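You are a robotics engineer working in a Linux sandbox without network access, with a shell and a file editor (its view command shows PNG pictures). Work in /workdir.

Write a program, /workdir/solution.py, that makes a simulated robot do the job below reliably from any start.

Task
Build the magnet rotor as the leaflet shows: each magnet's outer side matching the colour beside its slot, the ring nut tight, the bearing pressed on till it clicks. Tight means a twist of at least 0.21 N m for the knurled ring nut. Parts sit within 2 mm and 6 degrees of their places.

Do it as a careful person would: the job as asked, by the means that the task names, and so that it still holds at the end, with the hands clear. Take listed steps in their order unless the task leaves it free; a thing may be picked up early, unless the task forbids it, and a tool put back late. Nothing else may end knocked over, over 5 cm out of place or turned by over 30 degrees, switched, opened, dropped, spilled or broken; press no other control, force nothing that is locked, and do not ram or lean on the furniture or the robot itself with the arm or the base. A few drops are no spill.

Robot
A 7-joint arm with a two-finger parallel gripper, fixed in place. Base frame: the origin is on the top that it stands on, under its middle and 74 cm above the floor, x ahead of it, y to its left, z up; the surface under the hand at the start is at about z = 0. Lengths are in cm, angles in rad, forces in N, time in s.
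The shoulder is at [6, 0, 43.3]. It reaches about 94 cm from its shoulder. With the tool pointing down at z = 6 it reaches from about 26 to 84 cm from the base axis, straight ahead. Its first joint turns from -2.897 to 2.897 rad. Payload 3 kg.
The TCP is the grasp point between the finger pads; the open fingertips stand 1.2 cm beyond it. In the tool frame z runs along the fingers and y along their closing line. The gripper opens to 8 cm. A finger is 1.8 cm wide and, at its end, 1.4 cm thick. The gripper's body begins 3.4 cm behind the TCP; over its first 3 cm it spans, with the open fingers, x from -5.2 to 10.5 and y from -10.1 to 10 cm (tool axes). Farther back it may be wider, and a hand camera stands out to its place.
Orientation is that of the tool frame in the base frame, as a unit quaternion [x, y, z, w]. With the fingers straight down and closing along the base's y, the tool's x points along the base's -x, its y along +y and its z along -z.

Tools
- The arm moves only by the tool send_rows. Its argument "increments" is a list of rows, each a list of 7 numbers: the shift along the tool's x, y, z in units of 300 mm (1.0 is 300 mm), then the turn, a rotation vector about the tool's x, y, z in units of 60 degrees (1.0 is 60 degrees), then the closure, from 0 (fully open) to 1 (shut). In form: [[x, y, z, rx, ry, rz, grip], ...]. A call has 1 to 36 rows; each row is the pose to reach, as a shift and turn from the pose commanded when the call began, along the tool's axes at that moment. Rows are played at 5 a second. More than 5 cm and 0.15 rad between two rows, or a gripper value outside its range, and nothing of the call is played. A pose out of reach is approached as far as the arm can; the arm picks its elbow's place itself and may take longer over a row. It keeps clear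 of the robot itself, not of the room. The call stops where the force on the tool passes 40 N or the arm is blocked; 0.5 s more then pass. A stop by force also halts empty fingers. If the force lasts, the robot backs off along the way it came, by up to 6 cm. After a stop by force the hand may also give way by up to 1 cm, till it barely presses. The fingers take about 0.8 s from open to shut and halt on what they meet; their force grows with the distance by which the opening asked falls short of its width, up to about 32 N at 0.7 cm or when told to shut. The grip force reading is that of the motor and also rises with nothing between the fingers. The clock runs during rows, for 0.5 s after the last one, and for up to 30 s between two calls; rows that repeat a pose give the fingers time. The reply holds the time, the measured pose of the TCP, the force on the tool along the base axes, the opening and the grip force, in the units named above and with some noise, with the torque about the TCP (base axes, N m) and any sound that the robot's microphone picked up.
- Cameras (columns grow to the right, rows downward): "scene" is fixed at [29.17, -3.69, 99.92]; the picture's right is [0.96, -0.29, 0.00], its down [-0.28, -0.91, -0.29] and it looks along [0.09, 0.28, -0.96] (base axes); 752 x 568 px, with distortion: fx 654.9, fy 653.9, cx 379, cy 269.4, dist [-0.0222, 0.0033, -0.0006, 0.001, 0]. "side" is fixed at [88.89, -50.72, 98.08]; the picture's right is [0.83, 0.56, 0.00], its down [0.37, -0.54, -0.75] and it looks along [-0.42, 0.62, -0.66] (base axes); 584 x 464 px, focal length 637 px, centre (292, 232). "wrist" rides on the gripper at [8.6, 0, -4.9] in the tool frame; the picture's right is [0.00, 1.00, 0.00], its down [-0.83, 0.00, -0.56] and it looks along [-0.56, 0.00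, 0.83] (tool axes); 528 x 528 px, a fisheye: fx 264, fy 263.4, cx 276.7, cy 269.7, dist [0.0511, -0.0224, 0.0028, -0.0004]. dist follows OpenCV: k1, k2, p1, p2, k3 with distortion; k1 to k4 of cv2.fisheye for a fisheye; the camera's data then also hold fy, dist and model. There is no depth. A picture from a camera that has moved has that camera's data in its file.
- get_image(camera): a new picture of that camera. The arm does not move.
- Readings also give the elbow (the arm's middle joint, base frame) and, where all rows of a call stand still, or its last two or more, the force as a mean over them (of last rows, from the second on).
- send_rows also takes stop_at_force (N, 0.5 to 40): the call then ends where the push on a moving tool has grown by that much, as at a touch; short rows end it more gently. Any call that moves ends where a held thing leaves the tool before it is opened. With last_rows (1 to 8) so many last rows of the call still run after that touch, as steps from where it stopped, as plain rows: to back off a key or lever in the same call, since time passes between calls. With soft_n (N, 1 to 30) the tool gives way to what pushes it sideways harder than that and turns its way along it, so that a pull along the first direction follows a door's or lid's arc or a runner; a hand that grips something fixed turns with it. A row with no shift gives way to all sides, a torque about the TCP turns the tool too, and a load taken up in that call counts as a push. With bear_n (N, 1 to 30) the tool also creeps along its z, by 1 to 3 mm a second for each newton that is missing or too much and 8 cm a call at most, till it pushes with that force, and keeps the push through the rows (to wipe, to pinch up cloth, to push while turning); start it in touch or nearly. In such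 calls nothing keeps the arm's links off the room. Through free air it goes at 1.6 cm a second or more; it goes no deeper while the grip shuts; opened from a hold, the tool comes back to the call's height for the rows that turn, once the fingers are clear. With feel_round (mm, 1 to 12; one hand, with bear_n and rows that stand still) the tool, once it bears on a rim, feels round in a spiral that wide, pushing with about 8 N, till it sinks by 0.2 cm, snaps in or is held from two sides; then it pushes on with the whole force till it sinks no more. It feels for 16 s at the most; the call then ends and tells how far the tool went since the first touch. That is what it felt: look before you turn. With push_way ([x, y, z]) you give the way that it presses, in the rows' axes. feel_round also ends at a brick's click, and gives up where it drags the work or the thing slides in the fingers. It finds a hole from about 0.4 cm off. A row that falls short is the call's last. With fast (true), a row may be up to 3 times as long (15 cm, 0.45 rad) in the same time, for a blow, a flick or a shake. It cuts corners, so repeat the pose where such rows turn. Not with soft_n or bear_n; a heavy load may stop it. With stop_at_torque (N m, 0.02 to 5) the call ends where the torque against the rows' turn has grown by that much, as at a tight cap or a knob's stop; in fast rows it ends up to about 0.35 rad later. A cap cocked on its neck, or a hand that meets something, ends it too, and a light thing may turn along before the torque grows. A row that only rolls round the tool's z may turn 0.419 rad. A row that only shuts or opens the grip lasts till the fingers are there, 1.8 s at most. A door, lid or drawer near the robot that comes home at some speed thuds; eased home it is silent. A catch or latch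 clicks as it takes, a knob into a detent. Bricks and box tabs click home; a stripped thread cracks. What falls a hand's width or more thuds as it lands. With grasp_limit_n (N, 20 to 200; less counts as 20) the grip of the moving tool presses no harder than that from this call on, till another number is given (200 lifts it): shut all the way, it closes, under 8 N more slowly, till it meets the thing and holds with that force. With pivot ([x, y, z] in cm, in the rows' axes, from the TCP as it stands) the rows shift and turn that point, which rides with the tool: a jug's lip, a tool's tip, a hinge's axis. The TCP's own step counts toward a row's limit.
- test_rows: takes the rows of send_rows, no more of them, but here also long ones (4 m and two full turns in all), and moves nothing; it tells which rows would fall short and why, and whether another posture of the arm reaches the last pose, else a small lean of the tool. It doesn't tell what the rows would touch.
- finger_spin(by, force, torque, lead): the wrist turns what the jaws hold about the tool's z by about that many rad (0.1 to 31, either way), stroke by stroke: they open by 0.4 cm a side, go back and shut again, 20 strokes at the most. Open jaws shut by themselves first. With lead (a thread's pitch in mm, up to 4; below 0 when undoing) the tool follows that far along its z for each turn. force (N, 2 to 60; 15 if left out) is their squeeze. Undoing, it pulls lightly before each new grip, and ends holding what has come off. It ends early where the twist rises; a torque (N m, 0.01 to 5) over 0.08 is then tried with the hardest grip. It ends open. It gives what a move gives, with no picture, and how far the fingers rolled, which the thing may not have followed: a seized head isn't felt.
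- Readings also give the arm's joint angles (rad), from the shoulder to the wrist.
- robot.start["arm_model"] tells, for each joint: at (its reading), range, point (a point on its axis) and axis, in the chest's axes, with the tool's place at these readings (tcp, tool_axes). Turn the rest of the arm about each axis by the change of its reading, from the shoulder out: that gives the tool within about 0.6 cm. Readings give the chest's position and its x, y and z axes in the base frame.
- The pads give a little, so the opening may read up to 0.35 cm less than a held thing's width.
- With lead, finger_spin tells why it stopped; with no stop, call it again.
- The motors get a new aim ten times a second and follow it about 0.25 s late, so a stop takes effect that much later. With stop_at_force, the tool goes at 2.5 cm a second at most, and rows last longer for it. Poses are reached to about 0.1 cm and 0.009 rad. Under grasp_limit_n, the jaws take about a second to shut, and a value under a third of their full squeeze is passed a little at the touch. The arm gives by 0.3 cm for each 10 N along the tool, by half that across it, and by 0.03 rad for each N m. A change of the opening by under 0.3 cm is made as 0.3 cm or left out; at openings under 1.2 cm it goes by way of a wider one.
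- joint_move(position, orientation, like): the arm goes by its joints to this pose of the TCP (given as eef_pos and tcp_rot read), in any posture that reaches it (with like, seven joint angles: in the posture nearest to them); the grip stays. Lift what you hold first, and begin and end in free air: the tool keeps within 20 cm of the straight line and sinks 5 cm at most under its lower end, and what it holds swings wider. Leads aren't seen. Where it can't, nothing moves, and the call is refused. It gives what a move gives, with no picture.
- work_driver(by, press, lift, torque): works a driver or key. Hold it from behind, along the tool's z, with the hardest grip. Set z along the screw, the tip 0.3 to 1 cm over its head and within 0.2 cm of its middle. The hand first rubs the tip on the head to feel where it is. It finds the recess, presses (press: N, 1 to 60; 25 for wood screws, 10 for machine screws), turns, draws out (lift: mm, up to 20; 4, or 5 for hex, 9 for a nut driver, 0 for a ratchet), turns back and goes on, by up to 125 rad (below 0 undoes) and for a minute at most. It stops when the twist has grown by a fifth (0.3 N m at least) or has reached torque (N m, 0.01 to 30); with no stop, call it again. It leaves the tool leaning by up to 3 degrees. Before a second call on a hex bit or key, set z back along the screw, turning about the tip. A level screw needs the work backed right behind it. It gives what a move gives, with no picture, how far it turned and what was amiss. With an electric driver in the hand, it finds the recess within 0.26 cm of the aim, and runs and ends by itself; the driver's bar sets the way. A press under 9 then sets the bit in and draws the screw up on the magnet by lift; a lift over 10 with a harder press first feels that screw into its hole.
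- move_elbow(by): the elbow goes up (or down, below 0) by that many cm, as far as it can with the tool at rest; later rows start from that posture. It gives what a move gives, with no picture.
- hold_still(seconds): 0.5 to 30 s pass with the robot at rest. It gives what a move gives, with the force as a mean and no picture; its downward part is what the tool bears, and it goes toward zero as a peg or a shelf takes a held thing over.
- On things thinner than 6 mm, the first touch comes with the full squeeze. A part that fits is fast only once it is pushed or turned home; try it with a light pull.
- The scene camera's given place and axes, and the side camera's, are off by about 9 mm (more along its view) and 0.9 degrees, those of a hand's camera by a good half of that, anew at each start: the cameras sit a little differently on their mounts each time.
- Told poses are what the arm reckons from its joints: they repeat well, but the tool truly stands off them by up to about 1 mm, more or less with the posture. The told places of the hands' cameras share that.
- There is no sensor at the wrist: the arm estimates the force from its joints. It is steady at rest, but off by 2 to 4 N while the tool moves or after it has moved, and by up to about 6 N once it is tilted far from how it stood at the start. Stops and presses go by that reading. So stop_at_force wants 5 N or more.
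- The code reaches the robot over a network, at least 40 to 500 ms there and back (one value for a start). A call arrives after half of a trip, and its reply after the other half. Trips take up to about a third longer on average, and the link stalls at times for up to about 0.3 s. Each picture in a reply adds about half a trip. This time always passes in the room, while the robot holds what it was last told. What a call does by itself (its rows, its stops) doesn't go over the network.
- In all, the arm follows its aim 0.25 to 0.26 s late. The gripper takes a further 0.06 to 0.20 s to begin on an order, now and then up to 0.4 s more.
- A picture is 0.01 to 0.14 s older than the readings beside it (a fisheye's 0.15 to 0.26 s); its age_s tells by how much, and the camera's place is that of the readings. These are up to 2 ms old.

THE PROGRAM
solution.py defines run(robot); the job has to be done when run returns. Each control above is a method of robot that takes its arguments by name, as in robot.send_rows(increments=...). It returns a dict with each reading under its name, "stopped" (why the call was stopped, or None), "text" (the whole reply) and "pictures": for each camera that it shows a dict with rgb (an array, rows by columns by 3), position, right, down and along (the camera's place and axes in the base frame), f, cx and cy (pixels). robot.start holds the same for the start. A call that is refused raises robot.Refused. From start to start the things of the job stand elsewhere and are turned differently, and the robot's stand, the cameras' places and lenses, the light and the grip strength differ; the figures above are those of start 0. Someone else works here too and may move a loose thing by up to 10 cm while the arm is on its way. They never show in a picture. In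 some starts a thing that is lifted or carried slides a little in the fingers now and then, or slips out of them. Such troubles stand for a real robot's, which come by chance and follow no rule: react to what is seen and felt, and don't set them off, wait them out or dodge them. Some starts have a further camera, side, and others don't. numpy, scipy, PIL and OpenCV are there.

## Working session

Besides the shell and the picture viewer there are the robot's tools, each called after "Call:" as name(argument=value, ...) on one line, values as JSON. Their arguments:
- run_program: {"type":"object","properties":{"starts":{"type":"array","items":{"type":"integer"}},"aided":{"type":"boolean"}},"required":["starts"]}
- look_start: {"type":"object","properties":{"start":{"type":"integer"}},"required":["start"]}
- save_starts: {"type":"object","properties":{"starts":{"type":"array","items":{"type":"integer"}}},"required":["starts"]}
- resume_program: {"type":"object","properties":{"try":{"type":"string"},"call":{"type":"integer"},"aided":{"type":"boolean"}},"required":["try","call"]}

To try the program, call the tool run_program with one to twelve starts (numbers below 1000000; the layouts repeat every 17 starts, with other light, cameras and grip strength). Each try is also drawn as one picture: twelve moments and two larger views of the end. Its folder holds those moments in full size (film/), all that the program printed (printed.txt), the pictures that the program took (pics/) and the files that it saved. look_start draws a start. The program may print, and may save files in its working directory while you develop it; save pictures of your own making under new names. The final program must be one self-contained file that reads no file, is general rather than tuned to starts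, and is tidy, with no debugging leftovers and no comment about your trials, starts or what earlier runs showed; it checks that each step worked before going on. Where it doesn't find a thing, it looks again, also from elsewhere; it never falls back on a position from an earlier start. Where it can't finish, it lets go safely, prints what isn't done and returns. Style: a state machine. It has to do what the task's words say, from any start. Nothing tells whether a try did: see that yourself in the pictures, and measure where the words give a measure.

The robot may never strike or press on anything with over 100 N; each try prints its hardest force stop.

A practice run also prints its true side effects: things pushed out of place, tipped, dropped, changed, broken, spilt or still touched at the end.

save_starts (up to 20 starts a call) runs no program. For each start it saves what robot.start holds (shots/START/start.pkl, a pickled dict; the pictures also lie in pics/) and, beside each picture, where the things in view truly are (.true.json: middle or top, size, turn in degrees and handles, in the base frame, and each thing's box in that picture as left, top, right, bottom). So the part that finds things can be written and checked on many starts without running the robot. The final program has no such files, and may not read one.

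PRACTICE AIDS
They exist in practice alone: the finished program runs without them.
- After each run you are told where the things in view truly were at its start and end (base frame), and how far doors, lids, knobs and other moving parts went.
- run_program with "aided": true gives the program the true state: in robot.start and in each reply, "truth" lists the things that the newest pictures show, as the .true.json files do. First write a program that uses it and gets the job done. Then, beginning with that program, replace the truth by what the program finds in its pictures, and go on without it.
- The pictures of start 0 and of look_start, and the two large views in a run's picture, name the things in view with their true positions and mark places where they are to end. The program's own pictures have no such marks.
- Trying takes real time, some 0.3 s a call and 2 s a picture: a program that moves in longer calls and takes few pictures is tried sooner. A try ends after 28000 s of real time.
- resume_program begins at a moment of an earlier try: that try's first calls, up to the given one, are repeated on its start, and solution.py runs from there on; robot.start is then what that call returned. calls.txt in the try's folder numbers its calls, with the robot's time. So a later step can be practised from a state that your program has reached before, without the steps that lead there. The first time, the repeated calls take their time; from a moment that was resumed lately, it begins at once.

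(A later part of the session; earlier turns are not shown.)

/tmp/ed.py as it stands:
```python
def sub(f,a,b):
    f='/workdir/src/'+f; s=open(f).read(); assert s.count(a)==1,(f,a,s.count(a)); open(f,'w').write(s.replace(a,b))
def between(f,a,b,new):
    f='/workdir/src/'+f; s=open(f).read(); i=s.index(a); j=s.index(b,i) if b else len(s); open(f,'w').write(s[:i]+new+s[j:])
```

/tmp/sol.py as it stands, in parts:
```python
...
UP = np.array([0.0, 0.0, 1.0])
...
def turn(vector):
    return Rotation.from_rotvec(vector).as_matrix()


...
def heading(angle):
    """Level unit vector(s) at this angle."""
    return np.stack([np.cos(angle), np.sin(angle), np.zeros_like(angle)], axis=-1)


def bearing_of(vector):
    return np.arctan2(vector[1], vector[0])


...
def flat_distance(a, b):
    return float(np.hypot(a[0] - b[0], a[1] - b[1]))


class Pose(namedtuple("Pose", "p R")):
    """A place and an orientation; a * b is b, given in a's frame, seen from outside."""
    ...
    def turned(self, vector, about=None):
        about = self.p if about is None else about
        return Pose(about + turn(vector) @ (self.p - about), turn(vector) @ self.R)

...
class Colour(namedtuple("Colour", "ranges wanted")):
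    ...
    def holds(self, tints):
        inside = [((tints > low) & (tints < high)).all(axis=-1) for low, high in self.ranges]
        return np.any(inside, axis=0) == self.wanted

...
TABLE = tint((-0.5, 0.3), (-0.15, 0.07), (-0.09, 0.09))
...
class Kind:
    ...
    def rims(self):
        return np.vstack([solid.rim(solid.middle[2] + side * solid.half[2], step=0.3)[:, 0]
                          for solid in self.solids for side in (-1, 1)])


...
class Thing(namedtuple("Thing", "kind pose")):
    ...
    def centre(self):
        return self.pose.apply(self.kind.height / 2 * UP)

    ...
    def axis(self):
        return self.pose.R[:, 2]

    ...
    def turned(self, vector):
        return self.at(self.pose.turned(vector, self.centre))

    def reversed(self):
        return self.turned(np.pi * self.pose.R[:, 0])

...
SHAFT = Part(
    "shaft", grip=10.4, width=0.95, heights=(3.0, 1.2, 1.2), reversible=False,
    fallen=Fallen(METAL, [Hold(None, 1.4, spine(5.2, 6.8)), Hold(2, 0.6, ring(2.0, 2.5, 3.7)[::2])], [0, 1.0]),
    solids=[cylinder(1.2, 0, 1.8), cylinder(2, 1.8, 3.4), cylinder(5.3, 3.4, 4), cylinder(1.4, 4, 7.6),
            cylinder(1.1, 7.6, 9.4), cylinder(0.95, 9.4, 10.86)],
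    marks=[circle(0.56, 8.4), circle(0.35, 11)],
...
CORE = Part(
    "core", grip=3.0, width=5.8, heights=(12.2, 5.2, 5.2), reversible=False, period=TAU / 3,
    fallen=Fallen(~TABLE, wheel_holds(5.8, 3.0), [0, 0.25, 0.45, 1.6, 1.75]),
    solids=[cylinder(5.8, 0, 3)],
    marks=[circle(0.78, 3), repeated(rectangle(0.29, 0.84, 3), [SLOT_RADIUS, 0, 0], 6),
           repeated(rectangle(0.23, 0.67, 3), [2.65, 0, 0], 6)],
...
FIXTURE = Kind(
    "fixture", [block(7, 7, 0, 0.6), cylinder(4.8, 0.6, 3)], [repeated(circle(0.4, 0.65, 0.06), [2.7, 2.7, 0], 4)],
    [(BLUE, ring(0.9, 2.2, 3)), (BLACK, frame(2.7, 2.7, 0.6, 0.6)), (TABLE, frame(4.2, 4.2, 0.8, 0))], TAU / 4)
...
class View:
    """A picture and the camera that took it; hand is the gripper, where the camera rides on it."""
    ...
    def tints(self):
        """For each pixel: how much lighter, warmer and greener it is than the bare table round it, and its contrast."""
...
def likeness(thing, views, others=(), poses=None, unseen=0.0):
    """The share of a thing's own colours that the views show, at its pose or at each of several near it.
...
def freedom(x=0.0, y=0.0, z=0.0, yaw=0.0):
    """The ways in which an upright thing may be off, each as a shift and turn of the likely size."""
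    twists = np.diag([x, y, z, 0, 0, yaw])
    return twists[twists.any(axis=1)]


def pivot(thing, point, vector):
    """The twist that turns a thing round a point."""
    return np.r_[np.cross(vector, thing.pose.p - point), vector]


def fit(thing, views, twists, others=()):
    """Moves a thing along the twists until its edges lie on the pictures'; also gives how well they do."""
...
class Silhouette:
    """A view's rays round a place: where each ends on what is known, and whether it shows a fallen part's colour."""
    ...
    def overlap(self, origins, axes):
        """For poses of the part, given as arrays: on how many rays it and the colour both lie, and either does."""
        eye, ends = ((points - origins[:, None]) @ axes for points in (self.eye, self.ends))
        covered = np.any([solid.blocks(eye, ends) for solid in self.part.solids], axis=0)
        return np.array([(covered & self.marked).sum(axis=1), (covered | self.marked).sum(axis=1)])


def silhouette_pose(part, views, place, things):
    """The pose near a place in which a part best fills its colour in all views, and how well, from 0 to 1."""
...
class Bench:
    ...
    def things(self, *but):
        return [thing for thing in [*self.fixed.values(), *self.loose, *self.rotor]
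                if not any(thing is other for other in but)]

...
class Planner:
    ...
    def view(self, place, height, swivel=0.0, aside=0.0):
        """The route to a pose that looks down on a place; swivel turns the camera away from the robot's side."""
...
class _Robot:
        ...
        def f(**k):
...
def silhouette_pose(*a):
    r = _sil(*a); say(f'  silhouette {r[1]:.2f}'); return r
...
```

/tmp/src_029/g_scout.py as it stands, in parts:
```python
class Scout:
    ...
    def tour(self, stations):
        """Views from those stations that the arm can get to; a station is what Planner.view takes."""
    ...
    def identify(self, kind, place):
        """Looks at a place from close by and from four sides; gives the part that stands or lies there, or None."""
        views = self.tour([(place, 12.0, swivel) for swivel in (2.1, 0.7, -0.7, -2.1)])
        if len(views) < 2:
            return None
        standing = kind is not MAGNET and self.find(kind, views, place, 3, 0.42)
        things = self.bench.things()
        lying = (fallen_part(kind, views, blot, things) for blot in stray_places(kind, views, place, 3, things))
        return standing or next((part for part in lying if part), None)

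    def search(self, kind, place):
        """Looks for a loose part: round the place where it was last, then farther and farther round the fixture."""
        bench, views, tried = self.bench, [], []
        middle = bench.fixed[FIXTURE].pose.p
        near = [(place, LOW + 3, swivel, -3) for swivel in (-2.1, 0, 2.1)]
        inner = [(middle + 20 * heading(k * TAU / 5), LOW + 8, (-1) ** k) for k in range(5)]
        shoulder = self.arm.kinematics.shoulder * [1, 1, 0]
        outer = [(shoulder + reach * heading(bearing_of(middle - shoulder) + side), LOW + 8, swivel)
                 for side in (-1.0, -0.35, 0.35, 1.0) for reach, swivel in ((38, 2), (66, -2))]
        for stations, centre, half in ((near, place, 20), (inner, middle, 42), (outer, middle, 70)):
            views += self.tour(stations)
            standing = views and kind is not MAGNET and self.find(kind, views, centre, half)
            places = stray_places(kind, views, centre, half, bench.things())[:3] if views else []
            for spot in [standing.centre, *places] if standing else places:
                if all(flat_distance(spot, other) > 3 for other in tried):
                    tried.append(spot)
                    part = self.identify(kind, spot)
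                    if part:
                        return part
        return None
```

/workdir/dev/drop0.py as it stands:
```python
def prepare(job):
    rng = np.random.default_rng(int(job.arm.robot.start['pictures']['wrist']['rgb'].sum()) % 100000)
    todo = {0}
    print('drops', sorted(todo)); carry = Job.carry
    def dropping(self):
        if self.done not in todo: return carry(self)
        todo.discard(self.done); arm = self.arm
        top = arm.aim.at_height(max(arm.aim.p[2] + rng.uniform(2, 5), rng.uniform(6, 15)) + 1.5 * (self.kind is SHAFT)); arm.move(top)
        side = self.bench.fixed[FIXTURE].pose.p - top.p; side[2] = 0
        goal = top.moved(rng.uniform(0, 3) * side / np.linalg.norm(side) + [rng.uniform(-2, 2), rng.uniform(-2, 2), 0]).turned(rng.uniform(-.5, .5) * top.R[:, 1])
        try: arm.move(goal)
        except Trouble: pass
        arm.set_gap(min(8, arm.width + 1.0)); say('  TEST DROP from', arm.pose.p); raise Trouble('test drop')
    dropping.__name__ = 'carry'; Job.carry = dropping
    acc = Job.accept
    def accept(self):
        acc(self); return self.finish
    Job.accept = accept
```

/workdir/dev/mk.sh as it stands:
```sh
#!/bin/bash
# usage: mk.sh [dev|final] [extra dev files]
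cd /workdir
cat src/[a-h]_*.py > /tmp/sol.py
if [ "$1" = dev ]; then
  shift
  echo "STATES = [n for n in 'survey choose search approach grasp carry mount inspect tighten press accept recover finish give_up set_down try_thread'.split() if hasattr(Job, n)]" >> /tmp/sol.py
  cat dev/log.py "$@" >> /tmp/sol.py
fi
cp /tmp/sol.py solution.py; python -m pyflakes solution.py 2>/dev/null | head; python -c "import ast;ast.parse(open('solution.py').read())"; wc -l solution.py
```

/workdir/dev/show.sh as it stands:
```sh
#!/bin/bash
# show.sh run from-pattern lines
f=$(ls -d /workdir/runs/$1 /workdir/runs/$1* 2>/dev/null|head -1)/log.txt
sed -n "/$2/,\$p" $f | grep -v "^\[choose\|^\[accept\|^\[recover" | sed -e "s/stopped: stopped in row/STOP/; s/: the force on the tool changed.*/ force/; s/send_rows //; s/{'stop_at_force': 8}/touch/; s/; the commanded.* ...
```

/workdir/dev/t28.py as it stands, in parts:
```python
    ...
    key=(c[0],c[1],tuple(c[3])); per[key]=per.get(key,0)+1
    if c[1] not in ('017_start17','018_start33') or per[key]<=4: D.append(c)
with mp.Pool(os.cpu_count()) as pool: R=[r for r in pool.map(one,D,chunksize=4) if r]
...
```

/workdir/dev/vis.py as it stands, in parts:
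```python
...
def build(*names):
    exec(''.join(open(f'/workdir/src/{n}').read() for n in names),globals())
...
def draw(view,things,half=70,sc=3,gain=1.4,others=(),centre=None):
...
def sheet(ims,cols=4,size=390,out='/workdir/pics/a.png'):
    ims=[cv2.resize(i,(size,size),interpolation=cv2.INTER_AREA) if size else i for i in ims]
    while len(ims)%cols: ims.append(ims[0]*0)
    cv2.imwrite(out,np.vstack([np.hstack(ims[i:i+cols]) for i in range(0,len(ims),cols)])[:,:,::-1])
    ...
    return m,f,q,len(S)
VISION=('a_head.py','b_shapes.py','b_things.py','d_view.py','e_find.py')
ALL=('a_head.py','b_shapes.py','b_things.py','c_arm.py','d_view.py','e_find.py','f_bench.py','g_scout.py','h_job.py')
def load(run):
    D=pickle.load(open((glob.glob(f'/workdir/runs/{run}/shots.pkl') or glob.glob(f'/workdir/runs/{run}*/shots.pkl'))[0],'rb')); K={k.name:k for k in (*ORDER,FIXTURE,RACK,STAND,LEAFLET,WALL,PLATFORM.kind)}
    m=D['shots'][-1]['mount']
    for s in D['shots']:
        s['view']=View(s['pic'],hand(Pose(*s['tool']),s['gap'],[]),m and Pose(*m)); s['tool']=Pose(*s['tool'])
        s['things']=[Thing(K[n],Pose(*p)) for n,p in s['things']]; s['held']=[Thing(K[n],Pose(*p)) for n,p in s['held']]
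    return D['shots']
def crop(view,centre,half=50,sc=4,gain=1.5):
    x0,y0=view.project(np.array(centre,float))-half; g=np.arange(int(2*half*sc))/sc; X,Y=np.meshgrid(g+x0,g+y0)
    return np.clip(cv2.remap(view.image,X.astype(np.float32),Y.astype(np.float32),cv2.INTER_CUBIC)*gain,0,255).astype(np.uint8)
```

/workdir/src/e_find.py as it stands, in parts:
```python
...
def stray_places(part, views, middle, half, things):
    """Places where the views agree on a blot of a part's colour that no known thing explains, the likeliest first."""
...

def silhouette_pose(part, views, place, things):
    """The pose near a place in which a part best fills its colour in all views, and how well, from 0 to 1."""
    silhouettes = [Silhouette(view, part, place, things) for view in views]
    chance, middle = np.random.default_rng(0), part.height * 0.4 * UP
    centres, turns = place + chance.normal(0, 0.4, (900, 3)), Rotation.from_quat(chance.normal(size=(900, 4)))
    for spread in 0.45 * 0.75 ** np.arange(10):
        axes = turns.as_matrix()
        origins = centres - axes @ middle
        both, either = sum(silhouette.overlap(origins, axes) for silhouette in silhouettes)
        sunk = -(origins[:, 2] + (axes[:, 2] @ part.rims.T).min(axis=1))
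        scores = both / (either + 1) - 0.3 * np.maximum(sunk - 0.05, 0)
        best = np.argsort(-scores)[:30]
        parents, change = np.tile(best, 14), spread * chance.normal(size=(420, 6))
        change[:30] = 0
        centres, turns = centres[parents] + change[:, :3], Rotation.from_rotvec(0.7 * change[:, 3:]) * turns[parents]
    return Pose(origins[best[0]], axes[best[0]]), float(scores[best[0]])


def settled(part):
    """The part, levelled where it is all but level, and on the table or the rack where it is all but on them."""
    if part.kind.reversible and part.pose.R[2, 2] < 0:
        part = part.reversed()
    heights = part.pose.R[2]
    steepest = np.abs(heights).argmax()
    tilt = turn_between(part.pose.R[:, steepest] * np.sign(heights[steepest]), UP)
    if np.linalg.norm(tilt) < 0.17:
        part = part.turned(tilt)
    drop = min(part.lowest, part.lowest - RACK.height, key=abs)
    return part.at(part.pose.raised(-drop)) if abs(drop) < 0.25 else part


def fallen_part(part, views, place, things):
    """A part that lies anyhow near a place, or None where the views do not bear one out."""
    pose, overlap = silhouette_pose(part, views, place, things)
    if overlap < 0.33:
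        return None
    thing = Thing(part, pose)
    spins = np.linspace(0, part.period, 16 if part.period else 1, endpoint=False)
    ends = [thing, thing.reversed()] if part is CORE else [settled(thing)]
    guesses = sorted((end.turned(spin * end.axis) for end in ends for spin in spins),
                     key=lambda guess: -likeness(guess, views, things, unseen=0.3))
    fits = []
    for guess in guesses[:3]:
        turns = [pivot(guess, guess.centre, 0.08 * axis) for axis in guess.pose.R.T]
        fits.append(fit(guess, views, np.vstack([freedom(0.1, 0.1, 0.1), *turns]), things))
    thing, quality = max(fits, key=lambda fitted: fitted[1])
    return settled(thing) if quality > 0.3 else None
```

View /workdir/pics/a.png

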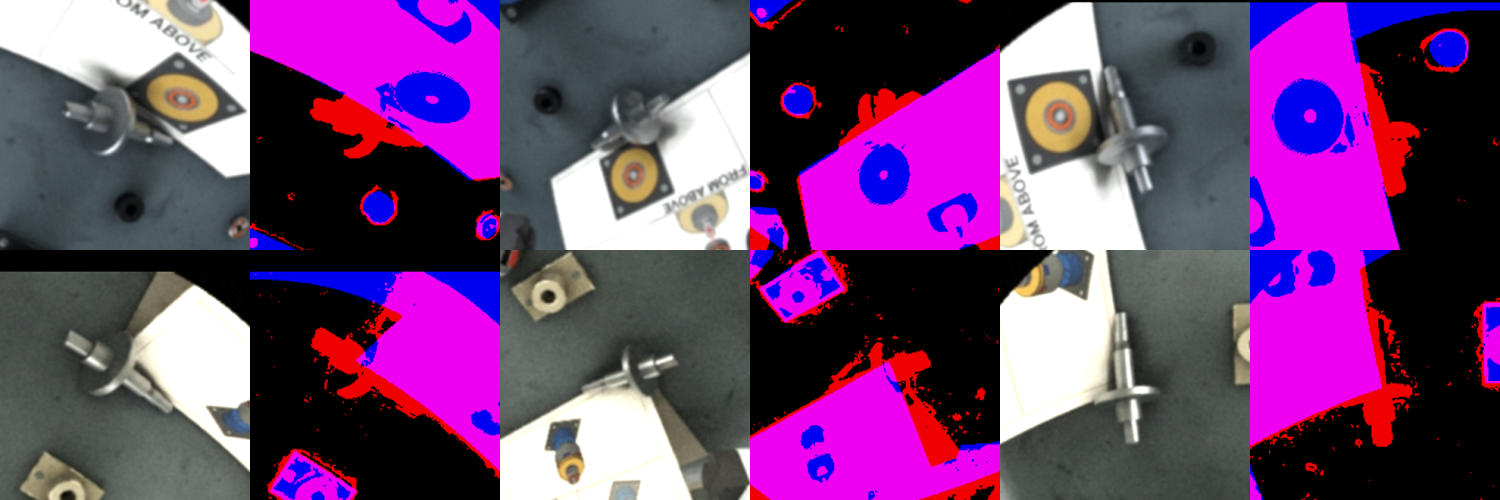

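```bash
cd /workdir; for f in runs/0{19,20,21,22,23,24,25,26,27,28}*/printed.txt; do r=$(grep -i "left the\|not in the fingers\|held thing" $f | head -2 | cut -c1-90 | tr '\n' '|'); [ -n "$r" ] && echo "$(basename $(dirname $f)) $r"; done; ls -d runs/0{19,20,21,22,23,24,25,26,27,28}* | wc -l
cat > dev/t29.py <<'E'
import sys; exec(open('/workdir/dev/vis.py').read()); build(*ALL)
ims=[]
for run,ids,c,blot in (('030_start52',[14,15,16],[43.5,-18.3,2.1],[43.18,-15.51,2.8]),('030_start40',[11,12,13],[40.3,50.9,2.1],[38.53,50.16,1.6])):
    S=load(run); views=[S[i]['view'] for i in ids]; things=[t for t in S[ids[-1]]['things'] if t.kind is not SHAFT]; c=np.array(c); blot=np.array(blot)
    sil=[Silhouette(v,SHAFT,blot,things) for v in views]
    pose,sc=silhouette_pose(SHAFT,views,blot,things); t=Thing(SHAFT,pose); print(run,'found',t.centre.round(2),t.axis.round(2),round(sc,2))
    best=[]
    for yaw in np.radians(np.arange(0,360,3)):
        R=turn(yaw*UP)@turn([0,np.radians(107),0]); o=c-R@(SHAFT.height/2*UP)
        b,e=sum(s.overlap(o[None],R[None]) for s in sil); best.append((float(b[0]/(e[0]+1)),Pose(o,R)))
    s,p=max(best,key=lambda b:b[0]); u=Thing(SHAFT,p); print(' true',u.axis.round(2),round(s,2))
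    turns=[pivot(u,u.centre,0.08*a) for a in u.pose.R.T]; f,q=fit(u,views,np.vstack([freedom(0.1,0.1,0.1),*turns]),things); print(' fit from true',f.centre.round(2),round(q,2))
    ims+=[draw(v,[t],100,1.5,1.2,centre=c) for v in views]+[draw(v,[f],100,1.5,1.2,centre=c) for v in views]
sheet(ims,6,250)
E
python dev/t29.py
```

```text
022_start1006   (7) carry: the arm was stopped: stopped in row 2: the held thing left the tool; the comm|  (9) carry: the arm was stopped: stopped in row 1: the held thing left the tool; the comm|
022_start21   (1) carry: the arm was stopped: stopped in row 4: the held thing left the tool; the comm|  (8) carry: the arm was stopped: the held thing left the tool; the commanded pose is now |
023_start101 grasp: the arm was stopped: stopped in row 4: the held thing left the tool; the commanded |
023_start103 carry: the arm was stopped: the held thing left the tool; the commanded pose is now the me|
023_start105 carry: the arm was stopped: the held thing left the tool; the commanded pose is now the me|set_down: the arm was stopped: stopped in row 5: the held thing left the tool; the command|
023_start108 carry: the arm was stopped: the held thing left the tool; the commanded pose is now the me|
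023_start110 grasp: the arm was stopped: stopped in row 4: the held thing left the tool; the commanded |
023_start112 grasp: the arm was stopped: stopped in row 4: the held thing left the tool; the commanded |carry: the arm was stopped: the held thing left the tool; the commanded pose is now the me|
028_start101   (8) carry: the arm was stopped: stopped in row 5: the held thing left the tool; the comm|A view is left out: the arm was stopped: the held thing left the tool; the commanded pose |
028_start116   (6) carry: the arm was stopped: the held thing left the tool; the commanded pose is now |
40
030_start52 found [ 44.95 -15.7    4.27] [0.89 0.18 0.42] 0.43
 true [ 0.1  -0.95 -0.29] 0.36
 fit from true [ 43.55 -18.18   2.14] 0.64
030_start40 found [40.31 50.59  2.23] [ 0.92  0.25 -0.29] 0.8
 true [ 0.89  0.34 -0.29] 0.71
 fit from true [40.23 50.8   2.26] 0.6grep: runs/019*/printed.txt: No such file or directory
grep: runs/020*/printed.txt: No such file or directory
grep: runs/021*/printed.txt: No such file or directory
ls: cannot access 'runs/019*': No such file or directory
ls: cannot access 'runs/020*': No such file or directory
ls: cannot access 'runs/021*': No such file or directory
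```

View /workdir/pics/a.png

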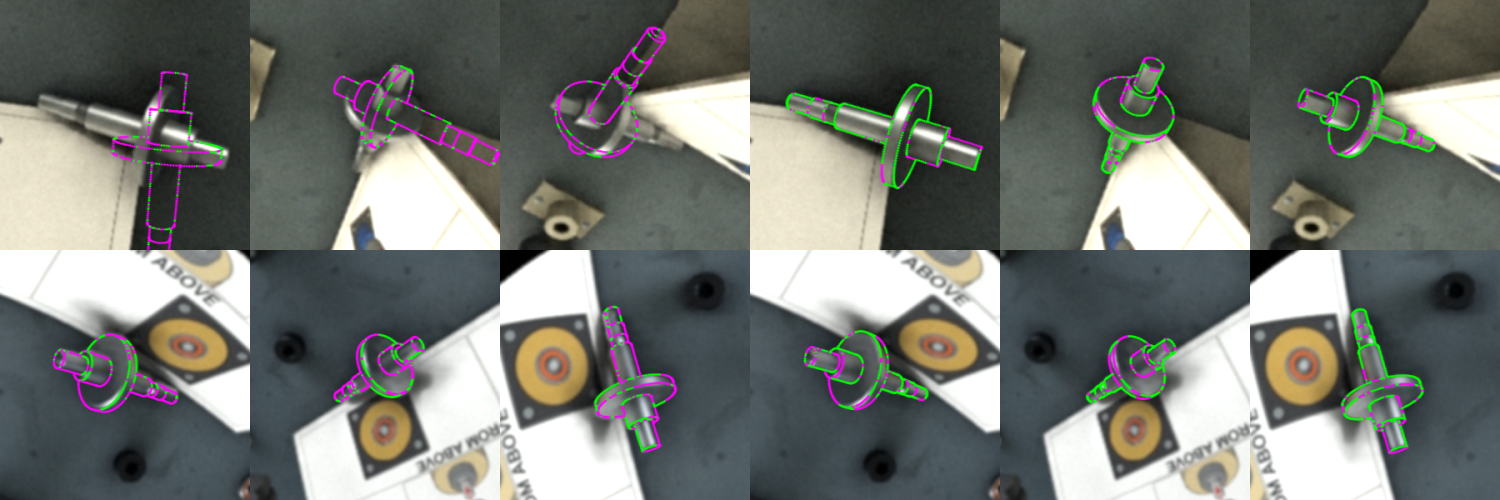

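```bash
cd /workdir; python - <<'E'
exec(open('/tmp/ed.py').read())
between('e_find.py', 'def silhouette_pose(', 'def settled(', '''def silhouette_pose(part, silhouettes, place, shunned):
    """The pose near a place in which a part best fills its colour in all views, and how well, from 0 to 1.

    Its axis keeps away from the shunned directions.
    """
    chance, middle = np.random.default_rng(0), part.height * 0.4 * UP
    centres, turns = place + chance.normal(0, 0.4, (900, 3)), Rotation.from_quat(chance.normal(size=(900, 4)))
    for spread in 0.45 * 0.75 ** np.arange(10):
        axes = turns.as_matrix()
        origins = centres - axes @ middle
        both, either = sum(silhouette.overlap(origins, axes) for silhouette in silhouettes)
        sunk = -(origins[:, 2] + (axes[:, 2] @ part.rims.T).min(axis=1))
        scores = both / (either + 1) - 0.3 * np.maximum(sunk - 0.05, 0)
        scores -= sum(axes[:, :, 2] @ direction > 0.8 for direction in shunned)
        best = np.argsort(-scores)[:30]
        parents, change = np.tile(best, 14), spread * chance.normal(size=(420, 6))
        change[:30] = 0
        centres, turns = centres[parents] + change[:, :3], Rotation.from_rotvec(0.7 * change[:, 3:]) * turns[parents]
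    return Pose(origins[best[0]], axes[best[0]]), float(scores[best[0]])


''')
between('e_find.py', 'def fallen_part(', None, '''def fit_fallen(thing, views, things):
    """A part that lies anyhow, with its rough pose made to suit its colours and edges; also how well it does."""
    part = thing.kind
    spins = np.linspace(0, part.period, 16 if part.period else 1, endpoint=False)
    ends = [thing, thing.reversed()] if part is CORE else [settled(thing)]
    guesses = sorted((end.turned(spin * end.axis) for end in ends for spin in spins),
                     key=lambda guess: -likeness(guess, views, things, unseen=0.3))
    fits = []
    for guess in guesses[:3]:
        turns = [pivot(guess, guess.centre, 0.08 * axis) for axis in guess.pose.R.T]
        fits.append(fit(guess, views, np.vstack([freedom(0.1, 0.1, 0.1), *turns]), things))
    return max(fits, key=lambda fitted: fitted[1])


def fallen_part(part, views, place, things):
    """A part that lies anyhow near a place, or None where the views do not bear one out."""
    silhouettes, shunned = [Silhouette(view, part, place, things) for view in views], []
    for _ in range(5 if part is SHAFT else 2):
        pose, overlap = silhouette_pose(part, silhouettes, place, shunned)
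        if overlap < 0.3:
            break
        thing, quality = fit_fallen(Thing(part, pose), views, things)
        if 0.3 < quality < 0.45:
            thing, quality = fit_fallen(thing, views, things)
        if quality > 0.3:
            return settled(thing)
        shunned.append(pose.R[:, 2])
    return None
''')
sub('g_scout.py', '''        views = self.tour([(place, 12.0, swivel) for swivel in (2.1, 0.7, -0.7, -2.1)])
''', '''        inward, views = heading(bearing_of(self.bench.fixed[FIXTURE].pose.p - place)), []
        for swivel in (2.1, 0.7, -0.7, -2.1):
            stations = ((place + distance * inward, 12.0, swivel) for distance in (0, 4, 8))
            views += self.tour(islice((station for station in stations if self.planner.view(*station)), 1))
''')
sub('g_scout.py', '''            places = stray_places(kind, views, centre, half, bench.things())[:3] if views else []
''', '''            places = stray_places(kind, views, centre, half, bench.things()) if views else []
            places = [spot for spot in places if 13 < flat_distance(spot, shoulder) < 85][:3]
''')
E
cat > dev/t29.py <<'E'
import sys; exec(open('/workdir/dev/vis.py').read()); build(*ALL)
_s,_f=silhouette_pose,fit_fallen
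def silhouette_pose(*a):
    r=_s(*a); print('   sil',round(r[1],2),r[0].R[:,2].round(2)); return r
def fit_fallen(*a):
    r=_f(*a); print('   fit',round(r[1],2),r[0].centre.round(2),r[0].axis.round(2)); return r
for run,ids,c,blot in (('030_start52',[14,15,16],[43.5,-18.3,2.1],[43.18,-15.51,2.8]),('030_start52',[11,12,13],[43.5,-18.3,2.1],[43.48,-15.81,2.8]),('030_start40',[11,12,13],[40.3,50.9,2.1],[38.53,50.16,1.6]),('018_start26',[13,14,15,16],[46.3,37.1,2.1],[43.72,38.5,0.4])):
    S=load(run); views=[S[i]['view'] for i in ids]; things=[t for t in S[ids[-1]]['things'] if t.kind is not SHAFT]; c=np.array(c); blot=np.array(blot)
    t=fallen_part(SHAFT,views,blot,things); print(run,t and (t.centre-c).round(2))
E
time python dev/t29.py
```

```text
   sil 0.43 [0.89 0.18 0.42]
   fit 0.22 [ 44.89 -15.9    4.23] [0.88 0.17 0.43]
   sil 0.36 [-0.52  0.29  0.8 ]
   fit 0.27 [ 42.43 -15.79   4.69] [-0.47  0.16  0.87]
   sil 0.4 [ 0.08 -0.92 -0.38]
   fit 0.41 [ 43.49 -18.07   2.42] [ 0.12 -0.93 -0.35]
   fit 0.64 [ 43.55 -18.18   2.15] [ 0.12 -0.95 -0.29]
030_start52 [0.05 0.12 0.02]
   sil 0.5 [ 0.04 -0.93 -0.38]
   fit 0.49 [ 43.42 -18.19   2.49] [ 0.13 -0.94 -0.33]
030_start52 [-0.08  0.11  0.39]
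   sil 0.8 [ 0.92  0.25 -0.29]
   fit 0.6 [40.22 50.79  2.26] [ 0.92  0.26 -0.31]
030_start40 [-0.08 -0.11  0.03]
   sil 0.52 [-0.8   0.48 -0.37]
   fit 0.27 [45.3  37.38  2.57] [-0.76  0.53 -0.37]
   sil 0.46 [ 0.85 -0.48  0.22]
   fit 0.25 [45.93 36.93  2.85] [ 0.85 -0.5   0.17]
   sil 0.43 [-0.94  0.25  0.24]
   fit 0.25 [44.98 37.15  3.05] [-0.94  0.27  0.22]
   sil 0.32 [ 0.9  -0.24 -0.38]
   fit 0.23 [44.67 37.18  2.56] [ 0.92 -0.11 -0.37]
   sil 0.36 [-0.4   0.92 -0.03]
   fit 0.15 [46.06 39.29  3.13] [-0.36  0.93  0.04]
018_start26 None
real	1m2.219s
user	1m3.884s
sys	0m1.387s
```

```bash
cd /workdir; python - <<'E'
exec(open('/tmp/ed.py').read())
between('e_find.py', 'def fit_fallen(', None, '''def fit_fallen(thing, views, things):
    """A part that lies anyhow, with its rough pose made to suit its colours and edges; also how well it does."""
    def refined(guess):
        turns = [pivot(guess, guess.centre, 0.08 * axis) for axis in guess.pose.R.T]
        return fit(guess, views, np.vstack([freedom(0.1, 0.1, 0.1), *turns]), things)

    part = thing.kind
    spins = np.linspace(0, part.period, 16 if part.period else 1, endpoint=False)
    ends = [thing, thing.reversed()] if part is CORE else [settled(thing)]
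    guesses = sorted((end.turned(spin * end.axis) for end in ends for spin in spins),
                     key=lambda guess: -likeness(guess, views, things, unseen=0.3))
    fits = [refined(guess) for guess in guesses[:3]]
    for _ in range(3 * (part is SHAFT)):  # its far end may begin a long way off
        fits.append(refined(fits[-1][0]))
    return max(fits, key=lambda fitted: fitted[1])


def fallen_part(part, views, place, things):
    """A part that lies anyhow near a place, or None where the views do not bear one out."""
    silhouettes, shunned = [Silhouette(view, part, place, things) for view in views], []
    rounds, least = (5, 0.4) if part is SHAFT else (2, 0.3)
    for _ in range(rounds):
        pose, overlap = silhouette_pose(part, silhouettes, place, shunned)
        if overlap < 0.3:
            break
        thing, quality = fit_fallen(Thing(part, pose), views, things)
        if quality > least:
            return settled(thing)
        shunned.append(pose.R[:, 2])
    return None
''')
E
time python dev/t29.py; sed -i "s/if c\[1\] not in ('017_start17','018_start33') or per\[key\]<=4/if per[key]<=5/" dev/t28.py; time OMP_NUM_THREADS=1 timeout 480 python dev/t28.py "
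_f=fit_fallen
def fit_fallen(*a):
    r=_f(*a); open('/tmp/q.txt','a').write(f'{r[1]:.2f} '); return r
"; cat /tmp/q.txt; rm /tmp/q.txt
```

```text
   sil 0.43 [0.89 0.18 0.42]
   fit 0.24 [ 44.88 -16.01   4.24] [0.89 0.16 0.43]
   sil 0.36 [-0.52  0.29  0.8 ]
   fit 0.27 [ 42.44 -15.8    4.69] [-0.47  0.16  0.87]
   sil 0.4 [ 0.08 -0.92 -0.38]
   fit 0.64 [ 43.55 -18.18   2.14] [ 0.12 -0.95 -0.29]
030_start52 [0.05 0.12 0.02]
   sil 0.5 [ 0.04 -0.93 -0.38]
   fit 0.68 [ 43.53 -18.2    2.15] [ 0.12 -0.95 -0.29]
030_start52 [0.03 0.1  0.02]
   sil 0.8 [ 0.92  0.25 -0.29]
   fit 0.6 [40.22 50.79  2.26] [ 0.92  0.26 -0.31]
030_start40 [-0.08 -0.11  0.03]
   sil 0.52 [-0.8   0.48 -0.37]
   fit 0.28 [45.27 37.32  2.61] [-0.75  0.54 -0.39]
   sil 0.46 [ 0.85 -0.48  0.22]
   fit 0.25 [45.97 36.92  2.81] [ 0.85 -0.5   0.17]
   sil 0.43 [-0.94  0.25  0.24]
   fit 0.26 [45.08 37.12  3.  ] [-0.93  0.25  0.27]
   sil 0.32 [ 0.9  -0.24 -0.38]
   fit 0.24 [44.67 37.17  2.58] [ 0.92 -0.11 -0.37]
   sil 0.36 [-0.4   0.92 -0.03]
   fit 0.17 [46.09 39.17  3.25] [-0.25  0.96  0.13]
018_start26 None
BAD near 018_start26 11 off 27 dists [6.5]
BAD near 030_start48 11 off 63 dists [65.1]
id 40 / 40
near 33 / 35
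0.65 0.64 0.59 0.63 0.64 0.63 0.62 0.62 0.64 0.61 0.67 0.60 0.68 0.68 0.68 0.56 0.61 0.63 0.55 0.57 0.62 0.56 0.55 0.57 0.57 0.64 0.53 0.59 0.62 0.54 0.56 0.52 0.60 0.60 0.63 0.64 0.66 0.61 0.23 0.59 0.27 0.27 0.64 
real	1m26.569s
user	1m33.506s
sys	0m1.285s

real	4m36.263s
user	8m35.690s
sys	0m6.965s
```

```bash
cd /workdir; dev/mk.sh dev dev/drop0.py
```

```text
2106 solution.py
```

Call:
run_program(starts=[40,52,57,58,69], aided=true)

```text
start 40: the program ran to its end; ended at 985 s after 397 calls; force stops 0; side effects: none; picture: runs/031_start40/film.png
truly, at the start (base frame, cm): rotor shaft middle [35.8, 43.3, 5.5], turned -173.0 degrees; balancing plate middle [27.5, 33.1, 0.4], turned 134.0 degrees; slotted rotor core middle [29.1, 20.4, 1.5], turned 173.0 degrees; rotor magnet middle [55.0, 31.0, 1.9], turned 0.0 degrees; rotor magnet middle [58.2, 31.0, 1.9], turned -180.0 degrees; rotor magnet middle [61.4, 31.0, 1.9], turned -180.0 degrees; rotor magnet middle [64.6, 31.0, 1.9], turned 0.0 degrees; rotor magnet middle [67.8, 31.0, 1.9], turned -180.0 degrees; rotor magnet middle [71.0, 31.0, 1.9], turned 0.0 degrees; knurled ring nut middle [45.7, 45.3, 0.6], turned -27.0 degrees; rotor bearing middle [59.1, 50.8, 0.4], turned -60.0 degrees; leaflet middle [31.3, 60.9, 13.3], turned 5.0 degrees
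truly, at the end (base frame, cm): rotor shaft middle [40.0, 34.0, 6.7], turned -3.0 degrees; balancing plate middle [27.5, 33.1, 0.4], turned 134.0 degrees; slotted rotor core middle [29.1, 20.4, 1.5], turned 173.0 degrees; rotor magnet middle [55.0, 31.0, 1.9], turned 0.0 degrees; rotor magnet middle [58.2, 31.0, 1.9], turned -180.0 degrees; rotor magnet middle [61.4, 31.0, 1.9], turned -180.0 degrees; rotor magnet middle [64.6, 31.0, 1.9], turned 0.0 degrees; rotor magnet middle [67.8, 31.0, 1.9], turned -180.0 degrees; rotor magnet middle [71.0, 31.0, 1.9], turned 0.0 degrees; knurled ring nut middle [45.7, 45.3, 0.6], turned -27.0 degrees; rotor bearing middle [59.1, 50.8, 0.4], turned -60.0 degrees; leaflet middle [31.2, 61.4, 13.3], turned 6.0 degrees
drops [0]
carry: test drop
  (0) search: the shaft is not to be found
  (0) search: the shaft is not to be found
The rotor is built.
time 984.9

start 52: the program ran to its end; ended at 345 s after 171 calls; force stops 0; side effects: none; picture: runs/031_start52/film.png
truly, at the start (base frame, cm): rotor shaft middle [30.4, -12.0, 5.5], turned -73.0 degrees; balancing plate middle [30.2, 0.0, 0.4], turned 58.0 degrees; slotted rotor core middle [26.6, -22.0, 1.5], turned -85.0 degrees; rotor magnet middle [21.0, -50.0, 1.9], turned -90.0 degrees; rotor magnet middle [21.0, -53.2, 1.9], turned 90.0 degrees; rotor magnet middle [21.0, -56.4, 1.9], turned 90.0 degrees; rotor magnet middle [21.0, -59.6, 1.9], turned -90.0 degrees; rotor magnet middle [21.0, -62.8, 1.9], turned 90.0 degrees; rotor magnet middle [21.0, -66.0, 1.9], turned -90.0 degrees; knurled ring nut middle [22.5, -40.7, 0.6], turned 147.0 degrees; rotor bearing middle [38.9, -58.8, 0.4], turned 3.0 degrees
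truly, at the end (base frame, cm): rotor shaft middle [24.0, -35.0, 6.7], turned -93.0 degrees; balancing plate middle [30.2, 0.0, 0.4], turned 58.0 degrees; slotted rotor core middle [26.6, -22.0, 1.5], turned -85.0 degrees; rotor magnet middle [21.0, -50.0, 1.9], turned -90.0 degrees; rotor magnet middle [21.0, -53.2, 1.9], turned 90.0 degrees; rotor magnet middle [21.0, -56.4, 1.9], turned 90.0 degrees; rotor magnet middle [21.0, -59.6, 1.9], turned -90.0 degrees; rotor magnet middle [21.0, -62.8, 1.9], turned 90.0 degrees; rotor magnet middle [21.0, -66.0, 1.9], turned -90.0 degrees; knurled ring nut middle [22.5, -40.7, 0.6], turned 147.0 degrees; rotor bearing middle [38.9, -58.8, 0.4], turned 3.0 degrees; leaflet middle [55.7, -36.9, 13.3], turned -83.0 degrees
drops [0]
carry: test drop
The rotor is built.
time 344.7

start 57: the program ran to its end; ended at 228 s after 110 calls; force stops 0; side effects: none; picture: runs/031_start57/film.png
truly, at the start (base frame, cm): rotor shaft middle [35.9, 43.3, 5.5], turned -173.0 degrees; balancing plate middle [27.5, 33.1, 0.4], turned 134.0 degrees; slotted rotor core middle [29.1, 20.4, 1.5], turned 173.0 degrees; rotor magnet middle [55.0, 31.0, 1.9], turned 0.0 degrees; rotor magnet middle [58.2, 31.0, 1.9], turned -180.0 degrees; rotor magnet middle [61.4, 31.0, 1.9], turned -180.0 degrees; rotor magnet middle [64.6, 31.0, 1.9], turned 0.0 degrees; rotor magnet middle [67.8, 31.0, 1.9], turned -180.0 degrees; rotor magnet middle [71.0, 31.0, 1.9], turned 0.0 degrees; knurled ring nut middle [45.8, 45.3, 0.6], turned -27.0 degrees; rotor bearing middle [59.1, 50.8, 0.4], turned -60.0 degrees; leaflet middle [31.3, 60.9, 13.3], turned 5.0 degrees
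truly, at the end (base frame, cm): rotor shaft middle [40.0, 34.0, 6.7], turned 177.0 degrees; balancing plate middle [27.5, 33.1, 0.4], turned 134.0 degrees; slotted rotor core middle [29.1, 20.4, 1.5], turned 173.0 degrees; rotor magnet middle [55.0, 31.0, 1.9], turned 0.0 degrees; rotor magnet middle [58.2, 31.0, 1.9], turned -180.0 degrees; rotor magnet middle [61.4, 31.0, 1.9], turned -180.0 degrees; rotor magnet middle [64.6, 31.0, 1.9], turned 0.0 degrees; rotor magnet middle [67.8, 31.0, 1.9], turned -180.0 degrees; rotor magnet middle [71.0, 31.0, 1.9], turned 0.0 degrees; knurled ring nut middle [45.8, 45.3, 0.6], turned -27.0 degrees; rotor bearing middle [59.1, 50.8, 0.4], turned -60.0 degrees; leaflet middle [31.3, 60.9, 13.3], turned 5.0 degrees
drops [0]
carry: test drop
The rotor is built.
time 227.8

start 58: the program ran to its end; ended at 446 s after 193 calls; force stops 0; side effects: none; picture: runs/031_start58/film.png
truly, at the start (base frame, cm): rotor shaft middle [31.2, 42.2, 5.5], turned 23.0 degrees; balancing plate middle [17.0, 24.5, 0.4], turned -10.0 degrees; slotted rotor core middle [33.6, 14.0, 1.5], turned 162.0 degrees; rotor magnet middle [45.0, 26.0, 1.9], turned 0.0 degrees; rotor magnet middle [48.2, 26.0, 1.9], turned -180.0 degrees; rotor magnet middle [51.4, 26.0, 1.9], turned -180.0 degrees; rotor magnet middle [54.6, 26.0, 1.9], turned 0.0 degrees; rotor magnet middle [57.8, 26.0, 1.9], turned -180.0 degrees; rotor magnet middle [61.0, 26.0, 1.9], turned 0.0 degrees; knurled ring nut middle [40.8, 36.4, 0.6], turned 113.0 degrees; rotor bearing middle [48.7, 35.3, 0.4], turned 97.0 degrees
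truly, at the end (base frame, cm): rotor shaft middle [30.0, 29.0, 6.7], turned 177.0 degrees; balancing plate middle [17.0, 24.5, 0.4], turned -10.0 degrees; slotted rotor core middle [33.6, 14.0, 1.5], turned 162.0 degrees; rotor magnet middle [45.0, 26.0, 1.9], turned 0.0 degrees; rotor magnet middle [48.2, 26.0, 1.9], turned -180.0 degrees; rotor magnet middle [51.4, 26.0, 1.9], turned -180.0 degrees; rotor magnet middle [54.6, 26.0, 1.9], turned 0.0 degrees; rotor magnet middle [57.8, 26.0, 1.9], turned -180.0 degrees; rotor magnet middle [61.0, 26.0, 1.9], turned 0.0 degrees; knurled ring nut middle [40.8, 36.4, 0.6], turned 113.0 degrees; rotor bearing middle [48.7, 35.3, 0.4], turned 97.0 degrees; leaflet middle [33.1, 59.8, 13.3], turned 4.0 degrees
drops [0]
carry: test drop
The rotor is built.
time 446.2

start 69: the program ran to its end; ended at 621 s after 279 calls; force stops 0; side effects: none; picture: runs/031_start69/film.png
truly, at the start (base frame, cm): rotor shaft middle [30.4, -12.0, 5.5], turned -73.0 degrees; balancing plate middle [30.2, 0.0, 0.4], turned 58.0 degrees; slotted rotor core middle [26.6, -22.0, 1.5], turned -85.0 degrees; rotor magnet middle [21.0, -50.0, 1.9], turned -90.0 degrees; rotor magnet middle [21.0, -53.2, 1.9], turned 90.0 degrees; rotor magnet middle [21.0, -56.4, 1.9], turned 90.0 degrees; rotor magnet middle [21.0, -59.6, 1.9], turned -90.0 degrees; rotor magnet middle [21.0, -62.8, 1.9], turned 90.0 degrees; rotor magnet middle [21.0, -66.0, 1.9], turned -90.0 degrees; knurled ring nut middle [22.5, -40.7, 0.6], turned 147.0 degrees; rotor bearing middle [38.9, -58.8, 0.4], turned 3.0 degrees
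truly, at the end (base frame, cm): rotor shaft middle [24.0, -35.0, 6.7], turned -89.0 degrees; balancing plate middle [30.2, 0.0, 0.4], turned 58.0 degrees; slotted rotor core middle [26.6, -22.0, 1.5], turned -85.0 degrees; rotor magnet middle [21.0, -50.0, 1.9], turned -90.0 degrees; rotor magnet middle [21.0, -53.2, 1.9], turned 90.0 degrees; rotor magnet middle [21.0, -56.4, 1.9], turned 90.0 degrees; rotor magnet middle [21.0, -59.6, 1.9], turned -90.0 degrees; rotor magnet middle [21.0, -62.8, 1.9], turned 90.0 degrees; rotor magnet middle [21.0, -66.0, 1.9], turned -90.0 degrees; knurled ring nut middle [22.5, -40.7, 0.6], turned 147.0 degrees; rotor bearing middle [38.9, -58.8, 0.4], turned 3.0 degrees; leaflet middle [55.8, -36.9, 13.3], turned -84.0 degrees
drops [0]
carry: test drop
The rotor is built.
time 621.1
```

```bash
cd /workdir; for s in 40 52; do echo == $s; dev/show.sh 031_start$s 'TEST DROP' 400 | sed 's/#[0-9]* joint_move REFUSED.*//' | grep -v '^ *$' | grep -v "refit\|silhouette\|bear_n\|base fix" | sed 's/sightings shaft.*//' | grep -v '^[s0-9 ]*$' | cut -c1-140 | head -$([ $s = 40 ] && echo 44 || echo 14); done
```

```text
== 40
 TEST DROP from [34.13 44.12 16.14]
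[search] shaft 0 t126 call 43 p [34.12 44.14 16.99] yaw -120 lean -0.25 gap 1.64
 stray n3 half 20 [38.58 49.62 2.8 ] true ([39.9, 50.3, 2.1], 107)
 stray n4 half 3 [37.98 50.22 1.6 ] true ([39.9, 50.3, 2.1], 107)
 fallen centre [39.82 50.31 2.12] up [ 0.69 -0.67 -0.29] low 0.00 at [34.62 50.42 3.7 ] err [-0.08 0.01 0.02] dyaw -0 tilt 107/107
 rescue cost 1.69 w 0.6 gap 3.0 lean 0.18 at [38.63 49.18 4.82] tilt 1.57 6s
[approach] shaft 0 t172 call 68 p [38.97 45.66 12.01] yaw 114 lean -0.00 gap 8.0
[grasp] shaft 0 t202 call 75 p [38.67 49.18 8.83] yaw -68 lean 0.18 gap 2.96
 #77 t206 touch p [38.62, 49.22, 4.86] F [1.2, 0.0, 2.5] gap 2.96
[set_down] shaft 0 t212 call 80 p [38.61 49.21 6.81] yaw -68 lean 0.18 gap 0.59
s20 INHAND shaft true [-0.84 -1.77 2.5 ] tilt 90 model [-0.8 0. 2.47] gap 0.59
s21 INHAND shaft true [-0.83 -1.91 2.5 ] tilt 90 model [-0.8 0. 2.47] gap 0.59
 #91 t231 touch p [60.9, 9.06, 4.98] F [0.4, 0.0, -1.1] gap 0.59
[search] shaft 0 t236 call 94 p [60.85 9.04 17.01] yaw -158 lean 0.18 gap 1.36
 stray n3 half 20 [62.96 8.02 1.6 ] true ([63.3, 6.6, 2.1], 107)
 stray n4 half 3 [62.66 8.92 2.8 ] true ([63.3, 6.6, 2.1], 107)
 fallen None
 stray n8 half 42 [0.66 9.75 0.4 ] [7.26 9.15 2.8 ] [63.06 7.95 2.8 ] [12.06 7.95 0.4 ] [14.46 0.75 2.8 ] true ([63.3, 6.6, 2.1], 107)
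 stray n14 half 70 [0.66 9.75 0.4 ] [7.26 9.15 2.8 ] [ 15.66 -24.45 2.8 ] [63.06 7.95 2.8 ] [ 12.06 -28.95 0.4 ] [ -5.94 -29.55 0.4 ] true (
 stray n4 half 3 true ([63.3, 6.6, 2.1], 107)
 stray n4 half 3 true ([63.3, 6.6, 2.1], 107)
 TROUBLE the shaft is not to be found
[search] shaft 0 t492 call 187 p [ 13.17 -34.37 17.04] yaw -19 lean 0.00 gap 8.0
 stray n3 half 20 [62.96 8.02 2.8 ] true ([63.3, 6.6, 2.1], 107)
 stray n4 half 3 [62.66 8.92 2.8 ] true ([63.3, 6.6, 2.1], 107)
 fallen None
 stray n8 half 42 [5.16 9.15 1.6 ] [63.06 7.95 2.8 ] [12.66 5.25 0.4 ] [13.86 0.75 2.8 ] true ([63.3, 6.6, 2.1], 107)
 stray n14 half 70 [5.16 9.15 1.6 ] [62.76 8.25 2.8 ] [-29.94 -15.15 1.6 ] [-24.84 -31.65 0.4 ] [ 0.06 -11.55 0.4 ] [11.76 0.75 2.8 ] true (
 stray n4 half 3 true ([63.3, 6.6, 2.1], 107)
 stray n4 half 3 true ([63.3, 6.6, 2.1], 107)
 TROUBLE the shaft is not to be found
[search] shaft 0 t754 call 284 p [-24.84 -31.63 17.1 ] yaw -75 lean -0.00 gap 8.0
 stray n3 half 20 [62.66 8.02 2.8 ] true ([63.3, 6.6, 2.1], 107)
 stray n4 half 3 [62.66 8.62 2.8 ] true ([63.3, 6.6, 2.1], 107)
 fallen centre [63.27 6.69 2.11] up [ 0.26 -0.92 -0.3 ] low 0.00 at [61.33 11.5 3.72] err [-0.03 0.09 0.01] dyaw -0 tilt 107/107
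 rescue cost 3.43 w 1.4 gap 2.8 lean -1.12 at [63.57 5.96 3.23] tilt 0.00 1s
[approach] shaft 0 t799 call 308 p [62.65 8.03 11.97] yaw 68 lean -0.00 gap 8.0
[grasp] shaft 0 t825 call 316 p [63.5 5.91 7.18] yaw 112 lean -0.90 gap 2.77
 #318 t830 touch p [63.59, 6.02, 3.27] F [-0.2, 0.4, 0.2] gap 2.77
[set_down] shaft 0 t837 call 322 p [63.59 5.94 5.21] yaw 113 lean -0.90 gap 1.4
s83 INHAND shaft true [-0.78 0.01 1.08] tilt 1 model [-0.67 0. 1.2 ] gap 1.4
s84 INHAND shaft true [-0.71 -0.03 1.14] tilt 1 model [-0.71 -0.09 1.16] gap 1.4
 #334 t860 touch p [43.08, 11.12, 5.83] F [0.5, 0.4, -1.8] gap 1.4
[search] shaft 0 t866 call 337 p [43.11 11.08 17. ] yaw -38 lean 0.68 gap 2.22
== 52
 TEST DROP from [ 31.32 -14.29 18.33]
[search] shaft 0 t114 call 43 p [ 31.32 -14.29 18.33] yaw 150 lean -0.54 gap 1.69
 stray n3 half 20 [44.74 -8.02 0.4 ] [12.04 -3.82 2.8 ] [ 49.24 -13.12 2.8 ] [11.14 0.08 1.6 ] true ([47.3, -11.3, 2.1], 107)
 stray n4 half 3 [ 46.84 -10.72 1.6 ] true ([47.3, -11.3, 2.1], 107)
 fallen centre [ 47.35 -11.28 2.11] up [ 0.95 -0.1 -0.29] low 0.00 at [ 50.68 -15.25 3.71] err [0.05 0.02 0.01] dyaw 0 tilt 107/107
 rescue cost 3.67 w 1.4 gap 2.8 lean -1.12 at [ 46.84 -10.67 3.23] tilt 0.00 6s
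[approach] shaft 0 t168 call 76 p [ 42.33 -11.14 16.99] yaw 43 lean 0.00 gap 7.99
[grasp] shaft 0 t212 call 87 p [ 46.8 -10.66 7.16] yaw -50 lean -0.90 gap 2.75
 #90 t217 touch p [46.9, -10.71, 3.25] F [1.2, 1.9, -2.8] gap 2.75
[set_down] shaft 0 t226 call 97 p [ 46.88 -10.68 5.2 ] yaw -50 lean -0.90 gap 1.39
s20 INHAND shaft true [-0.56 -0.02 1.45] tilt 0 model [-0.7 0. 1.2] gap 1.39
s21 INHAND shaft true [-0.58 0.02 1.42] tilt 0 model [-0.45 0.01 1.47] gap 1.39
 #109 t248 touch p [35.33, -45.44, 6.29] F [1.0, 0.6, -3.9] gap 1.39
[search] shaft 0 t253 call 112 p [ 35.36 -45.45 16.92] yaw 70 lean 0.68 gap 2.2
```

```bash
cd /workdir; grep -n "stray n4 half 3 \[62" -B6 -A7 runs/031_start40/log.txt | grep "shot\|silh\|fallen" | cut -c1-60 | tr '\n' ' '; cat > dev/t29.py <<'E'
import sys; exec(open('/workdir/dev/vis.py').read()); build(*ALL)
_s,_f=silhouette_pose,fit_fallen; G=[]
def silhouette_pose(*a):
    r=_s(*a); print('   sil',round(r[1],2),r[0].R[:,2].round(2)); return r
def fit_fallen(*a):
    r=_f(*a); G.append(r[0]); print('   fit',round(r[1],2),r[0].centre.round(2),r[0].axis.round(2)); return r
for run,ids,c,blot in eval(sys.argv[1]):
    S=load(run); views=[S[i]['view'] for i in ids]; things=[t for t in S[ids[-1]]['things'] if t.kind is not SHAFT]; c=np.array(c); blot=np.array(blot)
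    t=fallen_part(SHAFT,views,blot,things); print(run,t and (t.centre-c).round(2))
    ims=[draw(v,[G[0]],100,1.5,1.3,centre=c) for v in views]
    for i,v in zip(ids,views):
        w=View(S[i]['pic']); w.camera=v.camera; w.image=np.dstack([SHAFT.fallen.colour.holds(v.tints),(~TABLE).holds(v.tints),0*v.tints[...,0]]).astype(np.float32)*160; ims.append(crop(w,c,100,1.5,1.5))
sheet(ims,4,300)
E
python dev/t29.py "[('031_start40',[25,26,27,28],[63.3,6.6,2.1],[62.66,8.92,2.8])]"
```

```text
80-  shot 25 call 106 81-  shot 26 call 110 82-  shot 27 call 114 83-  shot 28 call 119 86-  silhouette 0.71 87-  silhouette 0.57 88-  silhouette 0.47 89-  silhouette 0.45 90-  silhouette 0.46 91-  fallen None 92-  shot 29 call 123 130-  shot 51 call 197 131-  shot 52 call 201 132-  shot 53 call 205 133-  shot 54 call 210 136-  silhouette 0.75 137-  silhouette 0.60 138-  silhouette 0.48 139-  silhouette 0.48 140-  silhouette 0.45 141-  fallen None 142-  shot 55 call 214 180-  shot 77 call 295 181-  shot 78 call 299 182-  shot 79 call 303 183-  shot 80 call 308 186-  silhouette 0.72 187-  fallen centre [63.27  6.69  2.11] up [ 0.26 -0.92 -0.3 191-  shot 81 call 314    sil 0.72 [ 0.35 -0.88 -0.31]
   fit 0.38 [63.25  6.72  2.25] [ 0.36 -0.88 -0.3 ]
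   sil 0.57 [-0.31  0.93  0.18]
   fit 0.25 [62.17  9.69  3.08] [-0.33  0.9   0.27]
   sil 0.47 [-0.05  0.67  0.74]
   fit 0.12 [62.65  9.26  4.6 ] [-0.06  0.66  0.75]
   sil 0.47 [0.54 0.05 0.84]
   fit 0.13 [64.16  8.07  4.75] [0.55 0.   0.84]
   sil 0.47 [ 0.09 -0.96  0.27]
   fit 0.14 [62.35  5.86  3.61] [ 0.1  -0.96  0.26]
031_start40 None
```

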